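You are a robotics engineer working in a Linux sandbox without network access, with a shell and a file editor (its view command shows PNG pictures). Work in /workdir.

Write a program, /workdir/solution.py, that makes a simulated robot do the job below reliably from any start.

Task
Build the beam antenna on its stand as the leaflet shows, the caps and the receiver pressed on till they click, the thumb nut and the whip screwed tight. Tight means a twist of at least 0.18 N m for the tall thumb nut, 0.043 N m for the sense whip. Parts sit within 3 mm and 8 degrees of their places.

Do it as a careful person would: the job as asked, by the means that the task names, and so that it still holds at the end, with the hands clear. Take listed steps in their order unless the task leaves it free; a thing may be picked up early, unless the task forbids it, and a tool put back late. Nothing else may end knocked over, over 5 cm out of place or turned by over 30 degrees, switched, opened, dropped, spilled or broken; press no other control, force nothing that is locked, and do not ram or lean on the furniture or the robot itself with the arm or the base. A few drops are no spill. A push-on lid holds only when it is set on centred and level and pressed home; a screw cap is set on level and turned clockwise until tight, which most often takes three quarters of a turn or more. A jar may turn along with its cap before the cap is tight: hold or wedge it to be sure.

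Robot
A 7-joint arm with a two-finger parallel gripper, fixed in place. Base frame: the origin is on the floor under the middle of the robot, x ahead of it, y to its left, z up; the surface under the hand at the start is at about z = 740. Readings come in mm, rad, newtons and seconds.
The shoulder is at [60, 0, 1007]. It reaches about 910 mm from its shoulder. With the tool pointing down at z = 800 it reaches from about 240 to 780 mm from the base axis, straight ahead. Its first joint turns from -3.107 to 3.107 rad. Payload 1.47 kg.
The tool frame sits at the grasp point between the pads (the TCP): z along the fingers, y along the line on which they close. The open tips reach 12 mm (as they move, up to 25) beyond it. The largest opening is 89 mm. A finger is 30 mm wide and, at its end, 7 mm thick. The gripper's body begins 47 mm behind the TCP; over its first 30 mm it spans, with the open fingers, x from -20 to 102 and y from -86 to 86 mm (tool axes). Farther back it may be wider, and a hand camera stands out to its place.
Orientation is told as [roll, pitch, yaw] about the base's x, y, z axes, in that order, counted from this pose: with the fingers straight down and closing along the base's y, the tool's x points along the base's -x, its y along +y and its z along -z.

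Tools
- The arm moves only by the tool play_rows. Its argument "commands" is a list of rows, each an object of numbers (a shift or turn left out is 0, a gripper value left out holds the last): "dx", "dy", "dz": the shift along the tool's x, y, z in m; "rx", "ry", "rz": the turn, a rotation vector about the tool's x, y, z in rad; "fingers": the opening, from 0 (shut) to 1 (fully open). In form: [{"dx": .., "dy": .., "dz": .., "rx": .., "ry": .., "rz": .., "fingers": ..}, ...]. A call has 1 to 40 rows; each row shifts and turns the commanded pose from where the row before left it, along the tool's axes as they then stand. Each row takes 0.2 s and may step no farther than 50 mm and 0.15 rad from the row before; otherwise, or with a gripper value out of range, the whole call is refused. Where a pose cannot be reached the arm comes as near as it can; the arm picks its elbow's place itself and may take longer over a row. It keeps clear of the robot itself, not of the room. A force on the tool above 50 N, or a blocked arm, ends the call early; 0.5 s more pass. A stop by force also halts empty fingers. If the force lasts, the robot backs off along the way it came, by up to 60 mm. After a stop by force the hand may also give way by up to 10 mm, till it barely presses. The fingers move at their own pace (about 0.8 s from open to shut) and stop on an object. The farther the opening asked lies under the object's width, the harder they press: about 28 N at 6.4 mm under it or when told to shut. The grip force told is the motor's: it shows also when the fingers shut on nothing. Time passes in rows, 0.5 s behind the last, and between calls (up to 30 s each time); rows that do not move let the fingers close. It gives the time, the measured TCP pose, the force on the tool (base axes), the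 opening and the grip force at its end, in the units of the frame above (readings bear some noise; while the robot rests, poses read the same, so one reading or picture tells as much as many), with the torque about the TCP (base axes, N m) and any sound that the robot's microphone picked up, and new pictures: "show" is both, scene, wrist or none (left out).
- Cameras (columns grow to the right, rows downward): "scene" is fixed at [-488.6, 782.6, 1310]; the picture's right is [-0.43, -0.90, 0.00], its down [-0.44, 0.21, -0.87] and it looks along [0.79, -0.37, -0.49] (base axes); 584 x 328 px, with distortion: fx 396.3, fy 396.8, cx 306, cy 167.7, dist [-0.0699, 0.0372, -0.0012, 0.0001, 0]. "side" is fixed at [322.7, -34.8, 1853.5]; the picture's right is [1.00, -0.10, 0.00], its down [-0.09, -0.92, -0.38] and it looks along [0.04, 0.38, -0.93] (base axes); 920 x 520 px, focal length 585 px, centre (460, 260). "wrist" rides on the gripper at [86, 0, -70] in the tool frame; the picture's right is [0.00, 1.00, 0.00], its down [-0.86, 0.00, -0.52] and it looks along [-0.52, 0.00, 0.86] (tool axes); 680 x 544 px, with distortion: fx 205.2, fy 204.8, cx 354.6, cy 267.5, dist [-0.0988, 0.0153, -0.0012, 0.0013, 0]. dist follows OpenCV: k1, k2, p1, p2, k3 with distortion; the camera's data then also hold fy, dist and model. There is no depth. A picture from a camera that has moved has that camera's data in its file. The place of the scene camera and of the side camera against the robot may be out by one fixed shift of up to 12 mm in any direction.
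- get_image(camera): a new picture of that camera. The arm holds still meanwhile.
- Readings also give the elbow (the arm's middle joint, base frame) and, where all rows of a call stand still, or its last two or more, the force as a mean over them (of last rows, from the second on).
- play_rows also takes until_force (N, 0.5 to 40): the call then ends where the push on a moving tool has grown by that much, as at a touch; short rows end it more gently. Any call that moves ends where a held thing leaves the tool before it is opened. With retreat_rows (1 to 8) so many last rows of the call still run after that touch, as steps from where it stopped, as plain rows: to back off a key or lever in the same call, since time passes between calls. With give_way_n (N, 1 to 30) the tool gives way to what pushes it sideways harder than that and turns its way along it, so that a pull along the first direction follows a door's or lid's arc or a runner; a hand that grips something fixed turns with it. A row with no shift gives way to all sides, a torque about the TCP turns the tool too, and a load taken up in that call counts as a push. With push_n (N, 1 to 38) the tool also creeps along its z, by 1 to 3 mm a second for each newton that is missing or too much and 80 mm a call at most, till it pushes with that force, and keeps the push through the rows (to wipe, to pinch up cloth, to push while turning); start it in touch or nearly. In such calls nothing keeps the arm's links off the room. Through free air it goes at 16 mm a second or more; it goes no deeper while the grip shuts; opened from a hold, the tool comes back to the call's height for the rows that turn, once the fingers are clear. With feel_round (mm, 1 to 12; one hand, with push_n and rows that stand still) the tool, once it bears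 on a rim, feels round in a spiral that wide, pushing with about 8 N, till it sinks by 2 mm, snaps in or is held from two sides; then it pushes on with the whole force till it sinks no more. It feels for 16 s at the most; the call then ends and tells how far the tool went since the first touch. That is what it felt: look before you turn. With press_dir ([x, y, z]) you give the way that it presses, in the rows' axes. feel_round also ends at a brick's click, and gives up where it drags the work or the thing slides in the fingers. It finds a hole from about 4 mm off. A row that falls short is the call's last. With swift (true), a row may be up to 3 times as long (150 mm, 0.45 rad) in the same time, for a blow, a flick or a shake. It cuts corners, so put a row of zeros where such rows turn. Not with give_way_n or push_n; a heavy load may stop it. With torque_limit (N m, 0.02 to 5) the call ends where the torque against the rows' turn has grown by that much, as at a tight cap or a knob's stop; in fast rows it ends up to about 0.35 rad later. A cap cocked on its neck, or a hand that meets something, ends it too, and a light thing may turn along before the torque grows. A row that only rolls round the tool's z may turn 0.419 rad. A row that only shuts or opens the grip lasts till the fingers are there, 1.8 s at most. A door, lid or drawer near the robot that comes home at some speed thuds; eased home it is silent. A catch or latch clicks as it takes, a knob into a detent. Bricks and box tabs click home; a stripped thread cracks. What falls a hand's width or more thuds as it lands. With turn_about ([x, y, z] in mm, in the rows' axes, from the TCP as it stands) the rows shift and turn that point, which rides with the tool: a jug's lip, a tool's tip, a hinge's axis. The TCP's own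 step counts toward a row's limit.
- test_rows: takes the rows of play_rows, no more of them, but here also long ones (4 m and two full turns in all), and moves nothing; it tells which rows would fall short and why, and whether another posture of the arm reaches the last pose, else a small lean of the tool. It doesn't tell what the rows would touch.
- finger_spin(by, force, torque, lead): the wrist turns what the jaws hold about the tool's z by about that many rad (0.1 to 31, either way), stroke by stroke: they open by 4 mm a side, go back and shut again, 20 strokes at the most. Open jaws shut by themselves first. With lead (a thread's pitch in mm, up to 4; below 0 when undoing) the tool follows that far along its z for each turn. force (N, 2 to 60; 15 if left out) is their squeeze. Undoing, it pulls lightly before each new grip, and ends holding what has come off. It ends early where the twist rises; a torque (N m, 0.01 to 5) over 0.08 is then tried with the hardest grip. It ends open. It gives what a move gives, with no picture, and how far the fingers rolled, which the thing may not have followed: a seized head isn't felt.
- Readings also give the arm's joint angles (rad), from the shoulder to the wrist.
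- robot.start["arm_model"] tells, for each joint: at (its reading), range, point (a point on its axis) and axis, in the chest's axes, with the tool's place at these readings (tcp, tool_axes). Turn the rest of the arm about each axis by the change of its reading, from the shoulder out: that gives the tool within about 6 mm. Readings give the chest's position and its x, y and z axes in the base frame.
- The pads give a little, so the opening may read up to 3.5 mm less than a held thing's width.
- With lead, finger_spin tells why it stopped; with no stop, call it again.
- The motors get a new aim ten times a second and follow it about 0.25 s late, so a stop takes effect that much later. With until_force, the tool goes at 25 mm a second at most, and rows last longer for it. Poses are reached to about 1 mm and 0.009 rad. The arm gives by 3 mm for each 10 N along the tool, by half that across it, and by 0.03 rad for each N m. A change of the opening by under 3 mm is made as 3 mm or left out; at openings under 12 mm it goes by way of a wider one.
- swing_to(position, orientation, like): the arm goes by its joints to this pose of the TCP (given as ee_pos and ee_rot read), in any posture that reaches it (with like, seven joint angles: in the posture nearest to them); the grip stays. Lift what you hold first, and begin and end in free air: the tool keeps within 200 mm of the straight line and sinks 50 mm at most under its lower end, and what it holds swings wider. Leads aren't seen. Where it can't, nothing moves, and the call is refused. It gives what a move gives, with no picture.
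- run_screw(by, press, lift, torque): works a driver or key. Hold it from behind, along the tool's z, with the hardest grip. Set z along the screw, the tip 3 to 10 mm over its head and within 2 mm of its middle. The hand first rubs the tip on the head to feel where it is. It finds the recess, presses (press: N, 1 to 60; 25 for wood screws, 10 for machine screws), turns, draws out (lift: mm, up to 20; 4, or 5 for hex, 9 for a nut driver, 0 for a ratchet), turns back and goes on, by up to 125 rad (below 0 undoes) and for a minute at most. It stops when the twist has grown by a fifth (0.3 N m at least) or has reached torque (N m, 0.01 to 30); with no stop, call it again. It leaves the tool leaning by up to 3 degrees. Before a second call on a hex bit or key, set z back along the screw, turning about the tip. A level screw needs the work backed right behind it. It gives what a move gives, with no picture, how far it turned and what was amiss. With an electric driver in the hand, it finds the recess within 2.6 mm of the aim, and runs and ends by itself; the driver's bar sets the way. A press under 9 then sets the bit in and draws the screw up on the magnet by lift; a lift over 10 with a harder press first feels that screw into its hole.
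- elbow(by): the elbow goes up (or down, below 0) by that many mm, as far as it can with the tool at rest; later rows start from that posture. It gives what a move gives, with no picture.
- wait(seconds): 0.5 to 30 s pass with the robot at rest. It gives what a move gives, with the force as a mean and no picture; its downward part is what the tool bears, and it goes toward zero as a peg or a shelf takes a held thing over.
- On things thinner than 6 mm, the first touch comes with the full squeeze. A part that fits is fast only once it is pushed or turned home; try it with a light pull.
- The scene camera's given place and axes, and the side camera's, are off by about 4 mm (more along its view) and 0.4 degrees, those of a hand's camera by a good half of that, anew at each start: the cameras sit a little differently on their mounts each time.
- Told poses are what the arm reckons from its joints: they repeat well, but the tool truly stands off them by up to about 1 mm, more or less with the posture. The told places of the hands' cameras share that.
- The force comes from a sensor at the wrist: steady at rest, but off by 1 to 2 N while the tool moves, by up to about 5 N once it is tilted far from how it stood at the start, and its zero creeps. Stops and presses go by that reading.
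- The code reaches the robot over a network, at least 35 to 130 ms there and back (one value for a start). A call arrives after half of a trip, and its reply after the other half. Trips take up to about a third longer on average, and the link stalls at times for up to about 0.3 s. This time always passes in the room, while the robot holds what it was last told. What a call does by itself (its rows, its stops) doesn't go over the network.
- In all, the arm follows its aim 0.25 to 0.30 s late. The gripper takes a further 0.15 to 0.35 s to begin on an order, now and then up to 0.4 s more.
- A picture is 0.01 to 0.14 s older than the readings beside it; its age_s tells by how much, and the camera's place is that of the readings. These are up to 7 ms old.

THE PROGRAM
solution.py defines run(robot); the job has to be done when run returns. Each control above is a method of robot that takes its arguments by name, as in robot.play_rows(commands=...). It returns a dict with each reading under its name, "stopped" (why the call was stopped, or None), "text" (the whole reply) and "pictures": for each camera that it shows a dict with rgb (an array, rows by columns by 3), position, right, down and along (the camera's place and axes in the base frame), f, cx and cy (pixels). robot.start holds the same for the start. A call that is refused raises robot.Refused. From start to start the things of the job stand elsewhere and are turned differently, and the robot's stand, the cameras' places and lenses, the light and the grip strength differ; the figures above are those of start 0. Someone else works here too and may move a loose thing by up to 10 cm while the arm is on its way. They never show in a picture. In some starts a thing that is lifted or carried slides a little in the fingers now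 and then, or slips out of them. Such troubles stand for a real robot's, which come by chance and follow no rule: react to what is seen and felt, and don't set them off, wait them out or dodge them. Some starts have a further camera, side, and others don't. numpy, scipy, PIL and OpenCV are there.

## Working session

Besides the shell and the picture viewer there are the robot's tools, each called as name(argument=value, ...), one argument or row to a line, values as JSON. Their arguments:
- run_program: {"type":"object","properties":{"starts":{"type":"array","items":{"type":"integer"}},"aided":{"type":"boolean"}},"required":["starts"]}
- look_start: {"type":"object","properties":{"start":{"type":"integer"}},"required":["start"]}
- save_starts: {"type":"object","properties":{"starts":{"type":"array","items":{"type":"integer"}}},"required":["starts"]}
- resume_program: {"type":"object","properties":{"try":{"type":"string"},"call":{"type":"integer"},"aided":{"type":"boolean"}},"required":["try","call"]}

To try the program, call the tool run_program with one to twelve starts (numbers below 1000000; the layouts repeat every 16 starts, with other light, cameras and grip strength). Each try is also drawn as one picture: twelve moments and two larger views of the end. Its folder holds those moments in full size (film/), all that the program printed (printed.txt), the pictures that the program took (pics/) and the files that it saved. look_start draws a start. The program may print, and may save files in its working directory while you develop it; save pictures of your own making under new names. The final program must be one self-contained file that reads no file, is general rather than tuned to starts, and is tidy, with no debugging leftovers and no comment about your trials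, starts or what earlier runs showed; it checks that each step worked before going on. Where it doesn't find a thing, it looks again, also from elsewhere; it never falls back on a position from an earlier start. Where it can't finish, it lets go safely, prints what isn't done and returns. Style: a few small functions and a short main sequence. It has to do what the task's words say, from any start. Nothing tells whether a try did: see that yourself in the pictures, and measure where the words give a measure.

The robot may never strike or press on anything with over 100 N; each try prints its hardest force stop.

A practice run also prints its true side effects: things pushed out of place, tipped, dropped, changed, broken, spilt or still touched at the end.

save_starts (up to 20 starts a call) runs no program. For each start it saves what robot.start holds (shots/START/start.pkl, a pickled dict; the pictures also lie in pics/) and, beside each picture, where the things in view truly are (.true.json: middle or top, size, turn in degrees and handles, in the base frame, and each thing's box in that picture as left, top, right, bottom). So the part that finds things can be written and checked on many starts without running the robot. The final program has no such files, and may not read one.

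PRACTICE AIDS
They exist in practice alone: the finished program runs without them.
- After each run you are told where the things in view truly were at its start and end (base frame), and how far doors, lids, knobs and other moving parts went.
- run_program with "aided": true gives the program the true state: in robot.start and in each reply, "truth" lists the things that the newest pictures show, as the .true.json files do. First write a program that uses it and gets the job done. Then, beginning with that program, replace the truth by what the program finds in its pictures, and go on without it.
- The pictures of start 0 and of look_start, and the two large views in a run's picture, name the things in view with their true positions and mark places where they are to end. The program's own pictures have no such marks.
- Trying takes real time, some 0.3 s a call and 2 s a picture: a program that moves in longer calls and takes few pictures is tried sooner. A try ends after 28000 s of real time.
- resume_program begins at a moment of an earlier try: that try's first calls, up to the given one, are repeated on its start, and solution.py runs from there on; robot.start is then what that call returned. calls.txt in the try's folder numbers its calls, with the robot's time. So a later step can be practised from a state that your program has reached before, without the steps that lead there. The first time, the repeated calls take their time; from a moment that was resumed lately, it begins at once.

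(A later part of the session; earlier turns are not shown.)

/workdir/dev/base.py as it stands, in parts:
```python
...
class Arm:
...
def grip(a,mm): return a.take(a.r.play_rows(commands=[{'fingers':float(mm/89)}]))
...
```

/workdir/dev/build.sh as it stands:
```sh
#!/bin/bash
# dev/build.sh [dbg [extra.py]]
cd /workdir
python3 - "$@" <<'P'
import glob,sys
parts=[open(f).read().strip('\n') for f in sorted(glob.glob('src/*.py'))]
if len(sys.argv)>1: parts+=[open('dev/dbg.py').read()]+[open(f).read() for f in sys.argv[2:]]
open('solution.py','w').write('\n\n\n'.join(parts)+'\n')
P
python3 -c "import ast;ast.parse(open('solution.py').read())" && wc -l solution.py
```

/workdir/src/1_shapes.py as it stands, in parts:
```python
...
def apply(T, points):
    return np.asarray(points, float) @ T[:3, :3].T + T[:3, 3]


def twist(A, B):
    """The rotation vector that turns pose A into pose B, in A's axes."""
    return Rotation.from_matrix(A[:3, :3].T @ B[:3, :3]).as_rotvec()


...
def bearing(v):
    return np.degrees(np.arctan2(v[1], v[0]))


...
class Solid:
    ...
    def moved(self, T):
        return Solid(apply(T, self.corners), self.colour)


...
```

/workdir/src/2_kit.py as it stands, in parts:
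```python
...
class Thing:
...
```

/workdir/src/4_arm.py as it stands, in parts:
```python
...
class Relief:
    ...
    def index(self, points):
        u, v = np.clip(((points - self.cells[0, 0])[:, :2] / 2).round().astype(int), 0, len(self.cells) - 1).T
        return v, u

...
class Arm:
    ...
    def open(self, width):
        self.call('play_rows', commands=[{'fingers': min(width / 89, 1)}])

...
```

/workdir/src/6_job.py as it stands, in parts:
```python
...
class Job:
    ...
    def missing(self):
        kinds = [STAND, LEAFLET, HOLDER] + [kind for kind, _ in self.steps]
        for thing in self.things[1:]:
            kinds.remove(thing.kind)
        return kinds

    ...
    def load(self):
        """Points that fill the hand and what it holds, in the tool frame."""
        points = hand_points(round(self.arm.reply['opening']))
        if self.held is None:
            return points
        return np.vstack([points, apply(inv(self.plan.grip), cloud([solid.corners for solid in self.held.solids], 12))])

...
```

```bash
cd /workdir; cat dev/env.py; cat dev/t_plan.py; cat /tmp/pl.sh /tmp/all.sh; cat dev/t_find.py; cat /tmp/d.py; ls data runs | head -80
```

```text
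import sys,glob,time,pickle,json,os
os.environ['OMP_NUM_THREADS']='1'; os.environ['OPENBLAS_NUM_THREADS']='1'
for f in sorted(glob.glob('/workdir/src/*.py')): exec(compile(open(f).read(),f,'exec'))
np.set_printoptions(precision=2,suppress=True,linewidth=170); cv2.setNumThreads(1)
if 'tool_pose' not in globals():
    def tool_pose(reply): return pose(reply['ee_pos'],Rotation.from_euler('xyz',reply['ee_rot']).as_matrix()@np.diag([-1.,1,-1]))
def truths(s):
    out={}
    for f in glob.glob(f'/workdir/shots/{s}/pics/*.true.json'):
        for t in json.load(open(f))['things']: out[t['name'],tuple(t['centre'])]=t
    return list(out.values())
def middle(th): return apply(th.T,(th.corners.min(0)+th.corners.max(0))/2)
def tiles(ims,cols,f='/tmp/v.png'):
    h=max(i.shape[0] for i in ims); w=max(i.shape[1] for i in ims)
    ims=[cv2.copyMakeBorder(i,0,h-i.shape[0],0,w-i.shape[1],0) for i in ims]
    while len(ims)%cols: ims.append(np.zeros_like(ims[0]))
    cv2.imwrite(f,np.vstack([np.hstack(ims[i:i+cols]) for i in range(0,len(ims),cols)]))
def over(view,things,others=(),size=400,half=None,text='',at=None,focus=None):
    os_=[o for t in things for o in outlines(t,[view],[*things,*others],focus)]
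    uv=np.vstack([o.uv for o in os_]) if os_ else np.array([[340.,260]])
    c=(uv.min(0)+uv.max(0))/2 if at is None else view.project(np.array([at]))[0]
    half=half or max(np.ptp(uv,axis=0).max()/2+8,20); k=size/2/half
    M=np.array([[k,0,size/2-c[0]*k],[0,k,size/2-c[1]*k]])
    im=cv2.warpAffine((np.clip(view.image[:,:,::-1]*0.55,0,1)**0.8*255).astype(np.uint8),M,(size,size),flags=cv2.INTER_CUBIC)
    for o in os_:
        for u,a in zip(o.uv,o.agreement()): cv2.circle(im,tuple((M@np.r_[u,1]).round().astype(int)),1,(0,255,255) if a>0.4 else (0,0,255),-1)
    cv2.putText(im,text,(4,14),0,0.45,(255,255,0),1)
    return im
exec(open('/workdir/dev/env.py').read())
KINDS={x.name:x for x in [STAND,BOOM,HOLDER,LEAFLET,*ELEMENTS,RECEIVER,CAP,NUT,WHIP]}
class Fake:
    class Refused(Exception): pass
    def __init__(s,start): s.start=start
def desc(job,part,plan):
    a=part.T@plan.grip; b=plan.target@plan.grip; hold=[h for h in [*part.kind.holds,*part.kind.corner_holds] if h[2]==plan.width]
    p=min([apply(inv(plan.grip),h[0]) for h in hold],key=lambda p:norm(p-[0,0,20]))
    return f"{part.kind.name.split()[0]}[r{norm(part.T[:2,3]):.0f} t{np.degrees(np.arccos(min(1,-a[2,2]))):.0f}/{np.degrees(np.arccos(min(1,-b[2,2]))):.0f} s{p[0]:.0f} d{fingertip(plan.width)-p[2]:.1f} w{plan.width:.0f}]"
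def go(job,T,n):
    relief=Relief(job.besides(job.held)); pts=job.load(); end=job.arm.linkage.posture(T,relief,pts,False)[1]
    if end is None: n.append('UNREACH'); return
    try: r=job.arm.linkage.route(job.q,end,relief,pts); n.append(len(r))
    except Setback: n.append('NOROUTE')
    job.q=end; job.arm.T=T
def fake_move(job,part,targets,lean,tag):
    plan=plan_move(job.arm,part,targets,Relief(job.besides(part)),tag!='*'); n=[]
    job.arm.reply=dict(opening=plan.width+14); go(job,part.T@plan.grip,n); job.held,job.plan=part,plan; job.arm.reply=dict(opening=plan.width); go(job,plan.target@plan.grip,n); job.held=None
    d=desc(job,part,plan)
    if tag=='*' or any(isinstance(x,str) for x in n) or 't0/0 s0' not in d.replace('s-0','s0'): out.append(tag+d+''.join(x for x in n if isinstance(x,str)))
    job.plan=plan
def grasp(job,part,poses): fake_move(job,part,poses,0,'*')
def draw(job,full=0):
    cells=grid((450,100),680,2.5,TABLE); th=job.things+([job.built(16)] if full else [])
    h,c=from_above(th,cells); return np.clip(np.nan_to_num(c,nan=0.2)*130,0,255)[::-1,60:-60,::-1].copy()
def carry(job,h): pass
def release(job,s): pass
for s in map(int,sys.argv[1:]):
    t0=time.time(); st=pickle.load(open(f'/workdir/data/survey{s}.pkl','rb'))[0]; job=Job(Fake(st)); job.arm.lower=lambda *a:0; out=[]
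    job.things+=[Thing(KINDS[n],T) for n,T in pickle.load(open(f'/workdir/data/found{s}.pkl','rb'))]
    if s==0 and ELEMENTS[0] in job.missing(): job.things.append(Thing(ELEMENTS[0],shift(842,338,TABLE)@turn(Z,47)))
    if s==8 and CAP in job.missing(): job.things.append(Thing(CAP,shift(*max([t['centre'] for t in truths(8) if 'cap' in t['name']],key=lambda c:norm(c[:2]))[:2],TABLE)))
    a=job.antenna=[t for t in job.things if t.kind is STAND][0]; lf=[t for t in job.things if t.kind is LEAFLET][0]
    a.T=pose(a.T[:3,3])@turn(Z,45*round(bearing(lf.T[:,1])/45)-90); job.q=np.array([0,-.1,0,2.1,0,.95,0])
    before=draw(job); lay_out(job); t1=time.time(); cv2.imwrite(f'/tmp/p{s}.png',np.uint8(draw(job,1)*0.7+0.3*before))
    while job.steps:
        kind,seat=job.steps[0]; part=job.pairs()[0][0]
        if not make_ready(job,part,seat,job.besides(part)): out.append('FAIL '+kind.name+str(part.T[:2,3].round()))
        else: fake_move(job,part,seatings(kind,a.T@seat),kind.lean,'')
        job.things.remove(part); a.add([x.moved(seat) for x in kind.solids]); job.steps.pop(0)
        if kind is RECEIVER:
            try: T,b=plan_squeeze(job.arm,a,job.besides(a)); n=[]; job.arm.reply=dict(opening=72); go(job,b,n); out.append(f'sq{n}')
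            except Setback as e: out.append('NO SQUEEZE')
    print(f'{s:2d} {t1-t0:.0f}+{time.time()-t1:.0f}s',' '.join(out),flush=True)
cd /workdir; (timeout 560 python3 dev/t_plan.py 0 2 4 6 8 10 12 14 > /tmp/a.txt 2>&1 & timeout 560 python3 dev/t_plan.py 1 3 5 7 9 11 13 15 > /tmp/b.txt 2>&1; wait); sort -n /tmp/a.txt /tmp/b.txt
python3 - <<'P'
import cv2,numpy as np
ims=[cv2.imread(f'/tmp/p{s}.png') for s in range(16)]
cv2.imwrite('/tmp/v.png',np.vstack([np.hstack(ims[i:i+4]) for i in range(0,16,4)]))
P
cd /workdir; (python3 dev/t_find.py 0 2 4 6 8 10 12 14 > /tmp/a.txt &  python3 dev/t_find.py 1 3 5 7 9 11 13 15 > /tmp/b.txt; wait); sort -n /tmp/a.txt /tmp/b.txt
exec(open('/workdir/dev/env.py').read())
_c=Map.candidates
def cands(self,kind,count):
    for r,t in _c(self,kind,count):
        t.score=r; self.__dict__.setdefault('rated',[]).append(t); yield r,t
Map.candidates=cands
for s in map(int,sys.argv[1:]):
    d=pickle.load(open(f'/workdir/data/survey{s}.pkl','rb'))[1:]
    t0=time.time(); cam=Camera(); views=[View(cam,r) for r in d]; cam.balance(views)
    calibrate(views,reaches=(12,8,4,2)); o1=cam.offset*[1,1,1,100,100,100]
    tr=truths(s); known=[]; out=[]
    for group in ([STAND,BOOM,HOLDER,LEAFLET],[*ELEMENTS,RECEIVER,*[CAP]*6,NUT,WHIP]):
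        m=Map(views,(400,100),800,known); found=m.find(group)
        for kind in dict.fromkeys(group):
            f=[t for t in found if t.kind is kind]; key=kind.name.split()[0]
            e=[min([norm((middle(th)-x['centre'])[:2]) for x in tr if key in x['name']],default=-1) for th in f]
            nx=[t.score for t in m.rated if t.kind is kind and not any(o.overlaps(t) or apart(o.T,t.T)<30 for o in found+known)]
            out.append(f"{key[:3]}:"+(f"{min(t.score for t in f)*100:.0f}" if f else 'X')+f"/{max(nx,default=0)*100:.0f}"+(f"!{max(e):.0f}" if e and max(e)>4 else '')+(f"(n{len(f)},l{sum(t.T[2,2]<.9 for t in f)})" if kind is CAP else ''))
        known=known+found
    calibrate(views,[k for k in known if k.kind not in (LEAFLET,RECEIVER)])
    print(f'{s:2d}',' '.join(out),f'{time.time()-t0:.0f}s');# print('   ',o1,cam.offset*[1,1,1,100,100,100])
    pickle.dump([(k.kind.name,k.T) for k in known],open(f'/workdir/data/found{s}.pkl','wb')); pickle.dump(cam.offset,open(f'/workdir/data/offset{s}.pkl','wb'))
    tiles([over(min(views,key=lambda v:apart(v.T,k.T@shift(0,0,0))+(1e3 if not outlines(k,[v],known) else 0)),[k],known,330,text=k.kind.name) for k in known],7,f'/tmp/f{s}.png')
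import sys; sys.argv=sys.argv[:1]
exec(open('/workdir/dev/t_plan.py').read())
for s,kind,near in ((0,CAP,(100,777)),(8,CAP,(900,400)),(10,RECEIVER,(0,0)),(15,ELEMENTS[4],(0,0))):
    st=pickle.load(open(f'/workdir/data/survey{s}.pkl','rb'))[0]; job=Job(Fake(st))
    job.things+=[Thing(KINDS[n],T) for n,T in pickle.load(open(f'/workdir/data/found{s}.pkl','rb'))]
    if s==8: job.things.append(Thing(CAP,shift(*max([t['centre'] for t in truths(8) if 'cap' in t['name']],key=lambda c:norm(c[:2]))[:2],TABLE)))
    a=job.antenna=[t for t in job.things if t.kind is STAND][0]
    part=min([t for t in job.things if t.kind is kind],key=lambda t:norm(t.T[:2,3]-near))
    relief=Relief(job.besides(part)); tg=part.T; print(s,part.kind.name,part.T[:3,3],part.T[2,:3]); L=job.arm.linkage; n=0
    for cost,grip,w in sorted(grips(part,tg,False),key=lambda g:g[0]):
        g=grip@shift(z=5-fingertip(w)); T=part.T@g; pts=hand_points(w+14); qs=L.postures(T,0)
        if len(qs) and n<7:
            n+=1; tops=L.postures(lifted(T,pts),0)
            print('  ',round(cost,2),w,qs[0],'wrist',round(relief.clearance(L.place(qs[0])[1],50)),[(round(t[3]-.4,2),round(L.clearance(t,relief,pts))) for t in tops],round(L.posture(T,relief,pts)[0],2),round(best_pads(part,grip,w,shift(400,0,1000),relief,False)[0],2))
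data:
found0.pkl
found1.pkl
found10.pkl
found11.pkl
found12.pkl
found13.pkl
found14.pkl
found15.pkl
found2.pkl
found3.pkl
found4.pkl
found5.pkl
found6.pkl
found7.pkl
found8.pkl
found9.pkl
offset0.pkl
offset1.pkl
offset10.pkl
offset11.pkl
offset12.pkl
offset13.pkl
offset14.pkl
offset15.pkl
offset2.pkl
offset3.pkl
offset4.pkl
offset5.pkl
offset6.pkl
offset7.pkl
offset8.pkl
offset9.pkl
survey0.pkl
survey1.pkl
survey10.pkl
survey11.pkl
survey12.pkl
survey13.pkl
survey14.pkl
survey15.pkl
survey2.pkl
survey3.pkl
survey4.pkl
survey5.pkl
survey6.pkl
survey7.pkl
survey8.pkl
survey9.pkl

runs:
002_start14
003_start1
004_start1
005_start1
006_start1
007_start1
008_start0
008_start1
008_start2
008_start3
008_start4
008_start5
008_start6
008_start7
009_start10
009_start11
009_start12
009_start13
009_start14
009_start15
009_start8
009_start9
010_start1
011_start1
012_start1
013_start1
014_start1
015_start1
016_start1
```

```bash
cd /workdir; cat dev/x.py; ls runs/025_start1 runs/025_start1/* | head -40; head -20 runs/025_start1/calls.txt; tail -5 runs/025_start1/calls.txt; cat runs/025_start1/printed.txt | head -30
```

```text
def truth(a,name,near=None,cam='wrist'):
    rep=a.r.get_image(camera=cam)
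    c=[t for t in rep.get('truth',[]) if name in t['name']]
    if near is not None: c.sort(key=lambda t:np.linalg.norm(np.array(t['centre'])[:2]-np.array(near)[:2]))
    print('   truth',name,[(t['centre'],t['yaw'],t['tilt']) for t in c[:1]])
    return c[0] if c else None
def still(a,n=2,**kw): return a.take(a.r.play_rows(commands=[{}]*n,**kw))
def sync(a): a.p,a.R=a.mp.copy(),a.mR.copy()
def rotz(d): return rot([0,0,np.radians(d)])
ST=np.array([522.7,39.3,740.])
def tilted(axis_az,th):
    # tool on the +axis side, camera high
    h=u(axis_az); th=np.radians(th)
    return tool(-np.sin(th)*h-np.cos(th)*EZ, EZ)
def level(az,al): return tool(u(az)*np.cos(np.radians(al))-EZ*np.sin(np.radians(al)),u(az+90))
def high(p,R):
    q,W=postures(np.array(p,float),R); return q[W[:,2].argmax()]
runs/025_start1/calls.txt
runs/025_start1/end.pkl
runs/025_start1/film.png
runs/025_start1/printed.txt
runs/025_start1/solution.py

runs/025_start1:
calls.txt
end.pkl
film
film.png
pics
printed.txt
solution.py

runs/025_start1/film:
00_437s.png
01_437s.png
02_460s.png
03_460s.png
04_511s.png
05_511s.png
06_542s.png
07_542s.png
08_578s.png
09_578s.png
10_580s.png
11_580s.png

runs/025_start1/pics:
280_wrist.json
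280_wrist.png
283_wrist.json
283_wrist.png
287_wrist.json
287_wrist.png
290_wrist.json
290_wrist.png
292_wrist.json
292_wrist.png
1 1.5 s play_rows
2 3.6 s swing_to
3 3.7 s get_image
4 4.6 s play_rows
5 5.5 s play_rows
6 7.2 s play_rows
7 8.8 s play_rows
8 8.9 s get_image
9 11.2 s play_rows
10 12.1 s play_rows
11 12.2 s get_image
12 14.6 s play_rows
13 14.7 s get_image
14 15.8 s play_rows
15 17.3 s play_rows
16 18.4 s play_rows
17 18.5 s get_image
18 19.6 s play_rows
19 20.9 s play_rows
20 22.7 s swing_to
247 578.1 s finger_spin
248 578.2 s get_image
249 579.3 s play_rows
250 579.4 s get_image
251 579.6 s get_image
spin 511.2 [522.3, 252.9, 907.0] [0.005, -0.004, -2.377] F [0.35, -0.65, -0.09] T [0.1, 0.06, 0.0] o 16.1 0.1 ['fingers rolled: 9.006', 'strokes: 5']
   truth whip [([523.0, 253.0, 877.0], -180.0, 0)]
spin 542.3 [522.5, 253.3, 905.9] [0.0, -0.012, 1.183] F [-0.09, -0.73, -0.46] T [0.1, 0.04, 0.0] o 16.1 0.0 ['fingers rolled: 9.006', 'strokes: 4']
   truth whip [([522.0, 253.0, 875.0], 25.0, 0)]
spin 565.4 [522.3, 253.3, 905.4] [-0.002, -0.013, -1.719] F [0.18, -0.65, 0.01] T [0.11, 0.01, 0.0] o 16.1 0.1 ['fingers rolled: 0.541', 'strokes: 2', 'stopped: the twist at the wrist rose to the torque asked for']
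   truth whip [([522.0, 253.0, 875.0], -21.0, 0)]
   truth boom [([523.0, 56.0, 809.0], -90.0, 0)]
spin 578.1 [522.1, 253.2, 905.3] [0.002, 0.0, -1.784] F [0.03, -0.87, -0.03] T [0.11, 0.02, -0.01] o 16.4 0.1 ['fingers rolled: 0.017', 'strokes: 2', 'stopped: the twist at the wrist rose to the torque asked for']
   truth whip [([522.0, 253.0, 875.0], -23.0, 0)]
   truth boom [([523.0, 56.0, 809.0], -90.0, 0)]
```

```bash
cd /workdir; cat > dev/dbg.py <<'E'
# ---- development hooks
import pickle as _pk, time as _tm, sys as _sys, base64 as _b64, traceback as _tb
np.set_printoptions(precision=2,suppress=True,linewidth=200)
_S=dict(calls=0,job=None,looks=[],depth=0,t=0,marks=[],quiet=0); _log=open('log.txt','w'); RESUME=None; STOP_AFTER=None
KINDS={x.name:x for x in [ROBOT,STAND,BOOM,HOLDER,LEAFLET,*ELEMENTS,RECEIVER,CAP,NUT,WHIP]}
def _l(*a): print(f"{_S['calls']:4d} {_S['t']:6.1f}",'  '*_S['depth'],*a,file=_log,flush=True)
def _p(T): return f"[{T[0,3]:.1f} {T[1,3]:.1f} {T[2,3]:.1f}] y{bearing(T[:,0]):.1f} t{np.degrees(np.arccos(np.clip(T[2,2],-1,1))):.1f}"
def _state(j): return dict(things=[(t.kind.name,t.T.copy()) for t in j.things],left=len(j.steps),antenna=j.antenna is not None,offset=j.arm.camera.offset.copy(),table=j.arm.camera.table,aim=j.arm.aim,rounds=j.rounds,held=j.things.index(j.held) if j.held in j.things else None,grip=j.plan.grip if j.plan else None)
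_call=Arm.call
def _c(self,control,**a):
    _S['calls']+=1; before=self.reply
    try: _call(self,control,**a)
    finally:
        r=self.reply; _S['t']=r.get('time_s',0)
        ex=[x for x in r['text'].split('\n') if x.startswith(('stopped','heard','fingers rolled','strokes','fell','row')) or 'short' in x] if r is not before else ['REFUSED']
        what=control[:5]+(f" n{len(a['commands'])}" if 'commands' in a else '')+(f" F{a['until_force']}" if 'until_force' in a else '')+(' look' if 'show' in a else '')+(f" o{a['commands'][0]['fingers']*89:.0f}" if 'commands' in a and 'fingers' in a['commands'][0] else '')
        _l('.',what,_p(self.T@DOWN),'F',np.array(r['force']),'o',r['opening'],r['finger_force'],*( [np.array(r['joint angles'])] if control=='swing_to' else []),*[e[:70] for e in ex])
Arm.call=_c
_look=Arm.look
def _k(self):
    v=_look(self); r=dict(self.reply); r['pictures']={'wrist':{k:x for k,x in r['pictures']['wrist'].items() if k!='rgb'}}
    v.index=len(_S['looks']); _S['looks'].append(dict(reply=r,call=_S['calls'],state=_state(_S['job']),fits=[],by=_sys._getframe(1).f_code.co_name)); _l('look',v.index); return v
Arm.look=_k
_fit=fit
def fit(thing,views,others,*a,**k):
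    T=thing.T.copy(); r=_fit(thing,views,others,*a,**k); by=_sys._getframe(1).f_code.co_name
    if by not in ('candidates','<listcomp>','<lambda>'):
        d=(thing.T-T)[:3,3]; tr=''
        for t in _S['job'].arm.reply.get('truth',[]) if len(views)==1 else []:
            c=apply(thing.T,(thing.corners.min(0)+thing.corners.max(0))/2)
            if thing.kind.name.split()[0] in t['name'] and norm((c-t['centre'])[:2])<25 and thing.kind is not STAND: tr=f"TRUTH err {c-t['centre']} yaw {t['yaw']} tilt {t.get('tilt')}"
        _l('fit',by,thing.kind.name,f'{r:.2f}',_p(thing.T),'moved',d,f'turned {np.degrees(norm(twist(T,thing.T))):.1f}',tr)
        if len(views)==1: _S['looks'][views[0].index]['fits'].append((thing.kind.name,T,thing.T.copy(),r))
    return r
_cands=Map.candidates
def _cd(self,kind,count):
    out=list(_cands(self,kind,count))
    _l('cands',kind.name,*[f'{r:.2f}:{_p(t.T)}' for r,t in sorted(out,key=lambda e:-e[0])[:count]]); return out
Map.candidates=_cd
def _wrap(name):
    f=globals()[name]
    def g(job,*a,**k):
        _S['job']=job; t=_tm.process_time()
        _l(name.upper(),*[x.kind.name+_p(x.T) for x in a if isinstance(x,Thing)],*([job.steps[0][0].name] if name=='mount_next' else []))
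        if name in ('mount_next','lay_out'):
            _S['marks'].append((name,_S['calls'],_state(job)))
            if name=='mount_next' and STOP_AFTER is not None and 16-len(job.steps)>=STOP_AFTER: raise KeyboardInterrupt
        _S['depth']+=1
        try:
            r=f(job,*a,**k)
            if name=='grasp': _l('plan width',job.plan.width,'grip',_p(job.plan.grip@DOWN),'target',_p(job.plan.target))
            if name=='survey': _l('offset',job.arm.camera.offset*[1,1,1,100,100,100],'missing',[x.name for x in job.missing()]); [_l(x.kind.name,_p(x.T)) for x in job.things]
            return r
        except Setback as e:
            if not hasattr(e,'seen'): e.seen=1; _l('SETBACK',e); e.args=(f"[call {_S['calls']} {name} step {16-len(job.steps)}] {e}"[:160],)
            raise
        finally: _S['depth']-=1
    globals()[name]=g
for _n in 'look_round study_stand survey locate grasp carry release restage make_ready lay_out insert press screw squeeze inspect mount_next let_go'.split(): _wrap(_n)
_init=Job.__init__
def _i(self,robot):
    _S['job']=self
    if RESUME:
        st=_pk.loads(_b64.b64decode(RESUME)); robot.start.update(st['start']); _S['calls']=st['calls']
    _init(self,robot); _S['start']={k:robot.start[k] for k in ('arm_model','chest position','chest axes')}
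    if RESUME:
        self.things=[Thing(KINDS[n],T) for n,T in st['things']]; self.steps=list(STEPS[16-st['left']:]); self.rounds=st['rounds']
        self.antenna=[t for t in self.things if t.kind is STAND][0]; self.antenna.add([s.moved(seat) for k,seat in STEPS[:16-st['left']] for s in k.solids])
        self.arm.camera.offset,self.arm.camera.table,self.arm.aim=st['offset'],st['table'],st['aim']
        if st['name']!='lay_out': globals()['lay_out']=lambda job:None
Job.__init__=_i
_run=run
def run(robot):
    t=_tm.time()
    try: _run(robot)
    except KeyboardInterrupt: pass
    except Exception: print(_tb.format_exc()[-900:]); _l(_tb.format_exc())
    finally:
        _pk.dump(dict(looks=_S['looks'],marks=_S['marks'],start=_S['start'],end=_state(_S['job'])),open('dbg.pkl','wb'))
        print(f"calls {_S['calls']} looks {len(_S['looks'])} sim {_S['t']:.0f}s real {_tm.time()-t:.0f}s cpu {_tm.process_time():.0f}s")
E
cat > dev/res.py <<'E'
# dev/res.py RUN_DIR STEP|lay_out [STOP_AFTER] -> writes /tmp/resume.py, prints the call number
import sys,pickle,base64
d=pickle.load(open(f'/workdir/runs/{sys.argv[1]}/dbg.pkl','rb'))
for name,calls,st in d['marks']:
    if (sys.argv[2]=='lay_out' and name=='lay_out') or (name=='mount_next' and str(16-st['left'])==sys.argv[2]):
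        st.update(name=name,calls=calls,start=d['start'])
        open('/tmp/resume.py','w').write(f"RESUME={base64.b64encode(pickle.dumps(st))!r}\nSTOP_AFTER={sys.argv[3] if len(sys.argv)>3 else None}\n"); print('resume at call',calls); break
E
echo "STOP_AFTER=3" > /tmp/stop.py; dev/build.sh dbg /tmp/stop.py
```

```text
1259 solution.py
```

run_program(
  starts=[1],
  aided=true,
)

```text
start 1: the program ran to its end; ended at 352 s after 142 calls; force stops 0; side effects: none; picture: runs/027_start1/film.png
truly, at the start (base frame, mm): antenna boom middle [343.0, 107.0, 759.0], turned -91.0 degrees; blue antenna element middle [508.0, -281.0, 747.0], turned -180.0 degrees; red antenna element middle [277.0, -250.0, 747.0], turned 170.0 degrees; orange antenna element middle [388.0, -24.0, 747.0], turned -1.0 degrees; yellow antenna element middle [593.0, -312.0, 747.0], turned -140.0 degrees; green antenna element middle [549.0, -103.0, 747.0], turned -63.0 degrees; purple antenna element middle [390.0, -250.0, 747.0], turned -18.0 degrees; tall thumb nut middle [423.0, 131.0, 751.0], turned -83.0 degrees; push cap middle [516.0, 228.0, 747.0], turned 87.0 degrees; push cap middle [285.0, 91.0, 747.0], turned -78.0 degrees; push cap middle [390.0, 280.0, 747.0], turned -149.0 degrees; push cap middle [525.0, 296.0, 747.0], turned 83.0 degrees; push cap middle [448.0, 282.0, 747.0], turned -142.0 degrees; push cap middle [726.0, 323.0, 747.0], turned -9.0 degrees; signal receiver middle [483.0, 519.0, 756.0], turned 52.0 degrees; sense whip middle [303.0, 363.0, 747.0], turned 159.0 degrees
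truly, at the end (base frame, mm): antenna boom middle [343.0, 107.0, 759.0], turned -91.0 degrees; blue antenna element middle [508.0, -281.0, 747.0], turned -180.0 degrees; red antenna element middle [277.0, -250.0, 747.0], turned 170.0 degrees; orange antenna element middle [388.0, -24.0, 747.0], turned -1.0 degrees; yellow antenna element middle [593.0, -312.0, 747.0], turned -140.0 degrees; green antenna element middle [549.0, -103.0, 747.0], turned -63.0 degrees; purple antenna element middle [390.0, -250.0, 747.0], turned -18.0 degrees; tall thumb nut middle [423.0, 128.0, 751.0], turned -30.0 degrees; push cap middle [516.0, 228.0, 747.0], turned 87.0 degrees; push cap middle [285.0, 91.0, 747.0], turned -78.0 degrees; push cap middle [390.0, 280.0, 747.0], turned -149.0 degrees; push cap middle [525.0, 296.0, 747.0], turned 83.0 degrees; push cap middle [448.0, 282.0, 747.0], turned -142.0 degrees; push cap middle [726.0, 323.0, 747.0], turned -9.0 degrees; signal receiver middle [483.0, 519.0, 756.0], turned 52.0 degrees; sense whip middle [303.0, 363.0, 747.0], turned 159.0 degrees
Setback: [call 28 locate step 0] the thumb nut is not where it was
Setback: [call 52 carry step 0] it found no way there; nothing moved
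Setback: [call 80 carry step 0] it found no way there; nothing moved
Setback: [call 108 carry step 0] it found no way there; nothing moved
Setback: [call 136 carry step 0] it found no way there; nothing moved
Not mounted: boom, thumb nut, blue element, red element, orange element, yellow element, green element, purple element, cap, cap, cap, cap, cap, cap, receiver, whip
calls 142 looks 34 sim 352s real 403s cpu 106s
```

```bash
cd /workdir; head -150 runs/027_start1/log.txt | cut -c1-230
```

```text
   0    0.0  LET_GO
   0    0.0  SURVEY
   0    0.0    LOOK_ROUND
   1    0.8      . play_ n1 o89 [438.5 -250.7 1069.2] y-179.9 t0.0 F [0.1 0.1 0.2] o 88.7 0.1
   2    4.6      . swing [299.9 -415.8 1014.8] y-60.1 t19.8 F [ 0.4 -0.3  0. ] o 88.7 0.0 [-0.99 -0.23 -0.05  2.26 -0.02  0.76  0.02]
   3    5.5      . play_ n1 look [300.2 -415.7 1014.7] y-60.2 t19.8 F [ 0.1 -0.5  0.2] o 88.7 0.0
   3    5.5      look 0
   4    7.0      . swing [495.8 -202.1 1014.9] y-24.7 t20.0 F [0.  0.  0.2] o 88.7 0.1 [-0.45 -0.23  0.01  2.27 -0.    0.76  0.  ]
   5    7.9      . play_ n1 look [495.4 -202.9 1015.0] y-24.9 t20.0 F [ 0.  -0.2 -0.1] o 88.7 0.1
   5    7.9      look 1
   6   10.3      . swing [532.6 82.4 1014.7] y10.0 t20.2 F [-0.1  0.   0. ] o 88.7 0.0 [ 0.16 -0.24  0.01  2.27  0.01  0.75 -0.01]
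   7   12.0      . play_ n1 look [532.2 83.3 1014.7] y10.0 t20.2 F [0.  0.  0.3] o 88.7 0.1
   7   12.0      look 2
   8   14.4      . swing [400.2 338.4 1014.6] y44.9 t20.2 F [ 0.1 -0.4 -0.3] o 88.7 0.0 [ 0.76 -0.24  0.02  2.27  0.01  0.75 -0.01]
   9   16.0      . play_ n1 look [399.9 339.6 1014.6] y44.9 t20.2 F [ 0.   0.1 -0.2] o 88.7 0.0
   9   16.0      look 3
  10   17.6      . swing [142.2 473.2 1015.3] y80.1 t20.0 F [-0.1  0.   0.2] o 88.7 0.0 [ 1.35 -0.23  0.04  2.27  0.01  0.76 -0.01]
  11   18.5      . play_ n1 look [143.9 472.6 1015.2] y80.1 t20.0 F [ 0.  -0.3  0.1] o 88.7 0.1
  11   18.5      look 4
  11   18.5    cands stand 0.60:[524.1 40.7 739.8] y90.5 t0.0 0.18:[210.6 -320.9 740.0] y134.3 t0.1 0.08:[548.2 394.9 739.8] y-72.8 t0.0
  11   18.5    cands leaflet 0.74:[677.2 72.1 739.6] y-96.9 t0.5 0.20:[231.5 -581.5 740.0] y86.7 t0.0 0.19:[683.9 124.8 739.1] y-97.0 t0.3
  11   18.5    cands holder 0.63:[553.1 395.0 739.4] y-90.0 t0.1 0.25:[352.5 269.2 740.0] y-92.0 t0.0 0.03:[217.6 27.3 740.0] y-89.3 t0.0
  11   18.5    cands boom 0.67:[343.9 92.6 739.8] y-90.8 t0.1 0.40:[343.9 79.9 739.8] y89.2 t0.1 0.36:[343.3 28.0 740.0] y89.2 t0.1
  11   18.5    cands thumb nut 0.56:[433.1 115.6 747.3] y-160.8 t78.0 0.44:[294.8 368.5 747.2] y66.3 t78.0 0.38:[281.7 374.2 747.3] y61.2 t78.0
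  11   18.5    cands blue element 0.76:[509.1 -281.4 740.0] y0.1 t0.0 0.11:[509.2 -329.1 740.1] y0.2 t0.0 0.10:[509.1 -231.6 740.0] y0.2 t0.0
  11   18.5    cands red element 0.73:[278.3 -250.3 739.9] y169.7 t0.0 0.10:[268.2 -300.2 740.0] y168.1 t0.0 0.08:[285.4 -211.2 740.0] y169.5 t0.0
  11   18.5    cands orange element 0.75:[388.8 -23.9 739.9] y-0.6 t0.0 0.12:[388.1 25.7 740.0] y2.8 t0.0 0.11:[387.3 -76.4 740.0] y-2.3 t0.0
  11   18.5    cands yellow element 0.75:[594.1 -312.0 739.7] y39.8 t0.0 0.07:[560.3 -273.6 740.1] y41.5 t0.0 0.06:[626.3 -351.8 740.1] y39.1 t0.0
  11   18.5    cands green element 0.68:[550.4 -102.8 739.3] y116.8 t0.0 0.06:[591.1 -77.9 740.0] y128.9 t0.0 0.06:[510.5 -127.1 740.0] y130.1 t0.0
  11   18.5    cands purple element 0.64:[390.8 -249.9 739.8] y162.2 t0.0 0.04:[383.6 -295.4 740.1] y-0.6 t0.0 -0.00:[410.2 -202.3 740.0] y156.5 t0.0
  11   18.5    cands cap 0.88:[389.9 281.4 739.8] y-0.2 t0.0 0.85:[516.8 229.1 739.8] y176.5 t0.0 0.84:[524.6 297.6 739.9] y-171.8 t0.0 0.83:[448.1 283.4 739.8] y5.8 t0.0 0.80:[286.6 92.2 739.9] y164.2 t0.0 0.78:[726.2 323.4 739.9
  11   18.5    cands receiver 0.54:[470.9 530.0 755.7] y52.6 t90.0 0.50:[470.8 530.1 755.7] y-127.8 t90.0 0.40:[468.8 527.4 755.7] y55.2 t90.0
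  11   18.5    cands whip 0.84:[328.7 354.4 748.3] y-111.2 t93.0 0.49:[343.3 348.4 748.5] y-111.6 t93.0 0.33:[412.8 146.2 748.5] y39.6 t93.0
  11   18.5    STUDY_STAND
  12   40.3      . swing [405.3 315.0 950.7] y82.8 t10.0 F [-0.1  0.2 -0.2] o 88.7 0.0 [ 0.72 -0.11  0.01  2.26  0.01  0.81 -0.7 ]
  13   42.8      . swing [504.4 39.6 889.6] y84.5 t0.2 F [0.  0.2 0.1] o 88.7 0.1 [ 0.39  0.02 -0.3   2.25  0.01  0.87 -1.4 ]
  14   44.4      . play_ n1 look [504.4 39.0 889.6] y84.5 t0.2 F [ 0.1 -0.2  0. ] o 88.7 0.1
  14   44.4      look 5
  15   46.9      . swing [504.4 39.1 889.4] y4.4 t0.1 F [0.3 0.1 0.6] o 88.7 0.1 [ 0.38  0.02 -0.3   2.25  0.01  0.87  0.  ]
  16   47.8      . play_ n1 look [504.4 39.1 889.4] y4.5 t0.1 F [ 0.  -0.2  0.4] o 88.7 0.1
  16   47.8      look 6
  17   50.4      . swing [504.4 39.1 889.4] y-75.4 t0.2 F [ 0.  -0.1 -0.2] o 88.7 0.0 [ 0.38  0.02 -0.29  2.25  0.01  0.86  1.4 ]
  18   51.2      . play_ n1 look [504.4 39.2 889.4] y-75.5 t0.2 F [ 0.2  0.1 -0.3] o 88.7 0.1
  18   51.2      look 7
  18   51.2      fit study_stand leaflet 0.85 [676.1 71.4 740.0] y-96.9 t0.3 moved [-1.14 -0.7   0.39] turned 0.2 
  18   51.2      fit study_stand boom 0.75 [342.5 90.7 740.1] y-91.1 t0.7 moved [-0.17 -0.17 -0.04] turned 0.3 
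  18   51.2      fit study_stand holder 0.64 [553.0 394.7 739.6] y-89.9 t0.3 moved [-0.15 -0.29  0.2 ] turned 0.2 
  18   51.2      fit study_stand stand 0.52 [522.8 39.7 740.1] y-90.1 t0.1 moved [-0.04 -0.02 -0.  ] turned 0.3 
  18   51.2      fit study_stand cap 0.88 [389.7 279.9 739.6] y-8.4 t0.0 moved [-0.25 -1.54 -0.19] turned 8.2 
  18   51.2      fit study_stand cap 0.87 [516.0 228.1 739.6] y172.3 t0.0 moved [-0.79 -0.96 -0.21] turned 4.2 
  18   51.2      fit study_stand whip 0.84 [328.7 353.2 748.3] y-111.3 t93.0 moved [-0.02 -1.2  -0.09] turned 0.1 
  18   51.2      fit study_stand cap 0.87 [524.2 296.2 739.6] y-164.0 t0.0 moved [-0.4  -1.43 -0.23] turned 7.8 
  18   51.2      fit study_stand cap 0.86 [447.9 281.7 739.6] y4.4 t0.0 moved [-0.26 -1.65 -0.23] turned 1.3 
  18   51.2      fit study_stand cap 0.84 [285.8 90.2 739.9] y165.6 t0.0 moved [-0.79 -2.04 -0.02] turned 1.5 
  18   51.2      fit study_stand cap 0.73 [724.9 322.2 739.8] y170.6 t0.0 moved [-1.22 -1.26 -0.15] turned 5.8 
  18   51.2      fit study_stand blue element 0.78 [507.9 -281.5 739.9] y0.0 t0.1 moved [ 0.06 -0.    0.02] turned 0.0 
  18   51.2      fit study_stand yellow element 0.75 [592.8 -312.0 739.6] y39.8 t0.1 moved [-0.08  0.07 -0.04] turned 0.1 
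  18   51.2      fit study_stand orange element 0.67 [388.1 -24.6 740.1] y-0.8 t0.1 moved [ 0.1  -0.04  0.07] turned 0.0 
  18   51.2      fit study_stand red element 0.73 [277.1 -249.9 740.2] y169.8 t0.0 moved [0.07 0.03 0.04] turned 0.1 
  18   51.2      fit study_stand green element 0.60 [548.6 -102.8 739.3] y116.8 t0.2 moved [-0.12  0.08  0.12] turned 0.1 
  18   51.2      fit study_stand purple element 0.61 [389.5 -250.4 739.9] y161.9 t0.0 moved [-0.15 -0.16  0.04] turned 0.0 
  18   51.2      fit study_stand thumb nut 0.35 [433.2 115.5 747.3] y-157.9 t78.0 moved [ 0.12 -0.09 -0.02] turned 3.0 
  18   51.2      fit study_stand receiver 0.54 [470.6 528.9 755.5] y52.2 t90.0 moved [-0.33 -1.12 -0.19] turned 0.4 
  18   51.2    offset [ 0.54 -3.98  3.15 -0.29  0.28  0.1 ] missing []
  18   51.2    robot [60.1 0.1 740.0] y0.0 t0.0
  18   51.2    leaflet [676.1 71.4 740.0] y-96.9 t0.3
  18   51.2    boom [342.5 90.7 740.1] y-91.1 t0.7
  18   51.2    holder [553.0 394.7 739.6] y-89.9 t0.3
  18   51.2    stand [522.8 39.7 740.1] y-90.1 t0.1
  18   51.2    cap [389.7 279.9 739.6] y-8.4 t0.0
  18   51.2    cap [516.0 228.1 739.6] y172.3 t0.0
  18   51.2    whip [328.7 353.2 748.3] y-111.3 t93.0
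  18   51.2    cap [524.2 296.2 739.6] y-164.0 t0.0
  18   51.2    cap [447.9 281.7 739.6] y4.4 t0.0
  18   51.2    cap [285.8 90.2 739.9] y165.6 t0.0
  18   51.2    cap [724.9 322.2 739.8] y170.6 t0.0
  18   51.2    blue element [507.9 -281.5 739.9] y0.0 t0.1
  18   51.2    yellow element [592.8 -312.0 739.6] y39.8 t0.1
  18   51.2    orange element [388.1 -24.6 740.1] y-0.8 t0.1
  18   51.2    red element [277.1 -249.9 740.2] y169.8 t0.0
  18   51.2    green element [548.6 -102.8 739.3] y116.8 t0.2
  18   51.2    purple element [389.5 -250.4 739.9] y161.9 t0.0
  18   51.2    thumb nut [433.2 115.5 747.3] y-157.9 t78.0
  18   51.2    receiver [470.6 528.9 755.5] y52.2 t90.0
  18   51.2  LAY_OUT
  18   51.2    MAKE_READY boom[342.5 90.7 740.1] y-91.1 t0.7
  18   51.2    MAKE_READY thumb nut[433.2 115.5 747.3] y-157.9 t78.0
  18   51.2      RESTAGE thumb nut[433.2 115.5 747.3] y-157.9 t78.0
  18   51.2        GRASP thumb nut[433.2 115.5 747.3] y-157.9 t78.0
  19   57.5          . play_ n1 o39 [504.4 39.1 889.4] y-75.5 t0.2 F [ 0.  -0.1  0. ] o 39.1 0.0
  20   58.4          . play_ n1 [504.1 38.9 899.2] y-75.5 t0.2 F [-0.1  0.  -0.1] o 39.1 0.1
  21   60.3          . swing [418.4 150.8 903.6] y-67.8 t37.6 F [0.1 0.1 0.2] o 39.1 0.2 [ 0.68 -0.03  0.04  2.33 -0.68  1.18  2.28]
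  22   61.5          . play_ n3 [418.6 150.7 816.6] y-67.8 t37.7 F [-0.3 -0.4  0.2] o 39.1 0.0
  22   61.5          LOCATE thumb nut[433.2 115.5 747.3] y-157.9 t78.0
  23   62.4            . play_ n1 look [418.6 150.7 817.0] y-67.8 t37.6 F [ 0.  -0.1  0.3] o 38.8 0.0
  23   62.4            look 8
  23   62.4            fit locate thumb nut 0.20 [431.8 114.3 747.3] y-161.1 t78.0 moved [-1.44 -1.28  0.02] turned 3.2 TRUTH err [ 3.2  -0.54 -0.05] yaw -83.0 tilt 78
  23   62.4            cands thumb nut 0.31:[423.2 133.0 740.0] y11.0 t0.0 0.22:[425.5 120.9 740.0] y-177.7 t0.0
  24   64.0          . play_ n3 [418.6 151.4 903.8] y-67.7 t37.5 F [-0.2 -0.3  0.3] o 39.1 0.0
  25   64.9          . play_ n1 o39 [418.8 151.2 903.3] y-67.8 t37.6 F [-0.1  0.   0.1] o 39.1 0.1
  26   67.3          . swing [423.0 132.8 899.0] y-34.1 t0.2 F [ 0.1 -0.2  0. ] o 38.8 0.1 [ 0.38 -0.18 -0.03  2.45 -0.01  0.88  0.95]
  27   68.6          . play_ n3 [422.6 132.6 831.7] y-34.1 t0.2 F [0.3 0.2 0. ] o 39.1 0.0
  27   68.6          LOCATE thumb nut[423.2 133.0 740.0] y11.0 t0.0
  28   69.5            . play_ n1 look [422.9 132.8 832.1] y-34.1 t0.2 F [0.2 0.2 0.3] o 39.1 0.1
  28   69.5            look 9
  28   69.5            fit locate thumb nut 0.17 [426.9 130.0 740.0] y14.2 t0.0 moved [ 3.71 -3.05 -0.03] turned 3.2 TRUTH err [ 3.91 -1.04  6.45] yaw -83.0 tilt 78
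  28   69.5            cands thumb nut 0.29:[411.2 148.0 747.4] y38.1 t78.0 0.24:[398.9 158.6 747.3] y53.6 t78.0
  28   69.5            SETBACK the thumb nut is not where it was
  28   69.5  LET_GO
  29   71.1    . play_ n3 [422.9 132.4 898.9] y-34.1 t0.1 F [-0.2  0.2  0.3] o 38.8 0.0
  29   71.1  SURVEY
  29   71.1    LOOK_ROUND
  30   73.2      . play_ n1 o89 [423.0 132.4 898.9] y-34.1 t0.2 F [-0.2  0.3  0.1] o 88.7 0.1
  31   75.5      . swing [469.4 -81.7 954.5] y-38.9 t6.1 F [ 0.1 -0.2  0.2] o 88.7 0.1 [-0.18 -0.23 -0.01  2.35 -0.    0.92  0.48]
  32   77.1      . swing [381.7 -299.3 1015.1] y-43.0 t12.0 F [-0.1  0.1  0.1] o 88.7 0.0 [-0.74 -0.28 -0.01  2.26  0.    0.96 -0.  ]
  33   78.8      . play_ n1 look [382.2 -299.9 1014.9] y-42.9 t11.9 F [0.1 0.  0. ] o 88.7 0.0
  33   78.8      look 10
  34   80.5      . swing [495.4 -60.0 1015.3] y-8.2 t12.0 F [-0.2  0.   0.3] o 88.7 0.1 [-0.14 -0.28  0.01  2.25  0.    0.96  0.01]
  35   81.3      . play_ n1 look [495.9 -60.8 1015.3] y-8.2 t12.0 F [-0.3 -0.1  0.2] o 88.7 0.1
  35   81.3      look 11
  36   83.1      . swing [452.0 200.7 1014.9] y27.0 t11.8 F [ 0.3 -0.2  0.1] o 88.7 0.0 [ 0.45 -0.28  0.02  2.25  0.    0.96 -0.  ]
  37   84.0      . play_ n1 look [451.9 200.1 1015.1] y26.9 t11.9 F [ 0.3  0.  -0.1] o 88.7 0.0
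  37   84.0      look 12
  38   86.4      . swing [267.7 387.8 1015.0] y61.9 t12.1 F [0.  0.3 0.2] o 88.7 0.1 [ 1.11 -0.28 -0.03  2.25 -0.01  0.96  0.01]
  39   88.1      . play_ n1 look [266.3 388.6 1015.1] y62.0 t12.1 F [0.2 0.2 0. ] o 88.7 0.0
  39   88.1      look 13
  40   89.7      . swing [4.8 436.8 1015.1] y96.9 t11.7 F [0.  0.  0.3] o 88.7 0.1 [ 1.64 -0.28  0.05  2.25  0.02  0.97 -0.01]
  41   90.5      . play_ n1 look [6.4 436.5 1014.9] y96.9 t12.0 F [ 0.  -0.3  0.2] o 88.7 0.1
  41   90.5      look 14
  41   90.5    fit survey stand 0.57 [523.0 39.6 740.1] y-90.9 t0.2 moved [ 0.24 -0.02 -0.07] turned 0.9 
  41   90.5    fit over_seat boom 0.00 [523.4 40.0 790.6] y-91.2 t0.7 moved [0.23 0.41 0.51] turned 0.8 
  41   90.5    fit over_seat boom -0.00 [523.3 38.9 796.7] y-91.1 t0.5 moved [ 0.17 -0.64  0.62] turned 0.7 
  41   90.5    fit over_seat boom 0.00 [522.4 39.8 802.4] y-91.1 t0.5 moved [-0.7   0.26  0.33] turned 0.6 
  41   90.5    fit over_seat boom 0.01 [522.3 39.6 806.8] y-91.1 t0.9 moved [-0.84  0.08 -1.29] turned 1.0 
  41   90.5    fit over_seat boom -0.00 [522.3 38.8 815.2] y-91.3 t1.1 moved [-0.91 -0.69  1.08] turned 1.2 
  41   90.5    cands holder 0.57:[552.2 393.0 739.9] y-89.9 t0.1 0.36:[553.0 342.4 739.8] y91.0 t0.1 0.10:[219.3 -219.0 740.0] y-87.7 t0.0
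  41   90.5    cands boom 0.75:[343.1 91.0 740.0] y-91.0 t0.1 0.41:[343.1 79.7 740.1] y88.9 t0.1 0.34:[342.0 25.3 740.0] y88.9 t0.1
  41   90.5    cands thumb nut 0.63:[430.2 115.4 747.3] y-163.3 t78.0 0.42:[327.6 353.7 747.3] y-108.4 t78.0 0.35:[424.4 142.2 739.9] y176.7 t0.0
  41   90.5    cands blue element 0.74:[507.8 -281.3 739.9] y0.1 t0.0 0.13:[507.9 -326.7 740.0] y0.0 t0.0 0.10:[507.6 -230.9 740.0] y0.2 t0.0
  41   90.5    cands red element 0.69:[276.9 -249.6 740.0] y169.7 t0.0 0.11:[267.7 -296.0 740.0] y169.1 t0.0 0.09:[284.6 -206.7 740.0] y169.5 t0.0
  41   90.5    cands orange element 0.75:[387.6 -24.4 740.0] y-0.7 t0.0 0.10:[386.8 -68.3 740.0] y-1.0 t0.0 0.08:[387.5 26.6 740.0] y0.7 t0.0
  41   90.5    cands yellow element 0.79:[592.7 -311.8 739.8] y40.0 t0.0 0.08:[556.7 -276.8 740.1] y50.8 t0.0 0.07:[623.5 -348.8 740.0] y40.3 t0.0
  41   90.5    cands green element 0.64:[549.0 -103.1 739.5] y116.7 t0.0 0.07:[594.8 -86.1 739.9] y111.0 t0.0 0.06:[509.1 -128.5 739.9] y130.1 t0.0
  41   90.5    cands purple element 0.63:[389.8 -250.0 740.0] y162.1 t0.0 0.06:[381.3 -299.3 740.0] y-1.4 t0.0 -0.00:[407.5 -204.3 740.1] y156.9 t0.0
  41   90.5    cands cap 0.87:[447.9 282.0 739.8] y169.4 t0.0 0.87:[516.1 227.9 739.9] y-175.6 t0.0 0.85:[390.0 280.1 739.8] y158.4 t0.0 0.85:[524.6 295.9 739.9] y29.2 t0.0 0.81:[285.7 90.9 739.9] y-0.0 t0.0 0.80:[724.4 322.1 739.
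  41   90.5    cands receiver 0.62:[470.5 528.5 755.6] y52.3 t90.0 0.59:[470.5 528.6 755.6] y-128.3 t90.0 0.27:[465.1 524.0 762.0] y132.5 t90.0
  41   90.5    cands whip 0.87:[329.0 352.7 748.4] y-111.0 t93.0 0.34:[419.9 149.2 748.6] y9.8 t93.0 0.30:[320.2 355.1 740.0] y12.4 t0.0
  41   90.5    offset [ 0.54 -3.98  3.15 -0.29  0.28  0.1 ] missing []
  41   90.5    robot [60.1 0.1 740.0] y0.0 t0.0
  41   90.5    leaflet [676.1 71.4 740.0] y-96.9 t0.3
```

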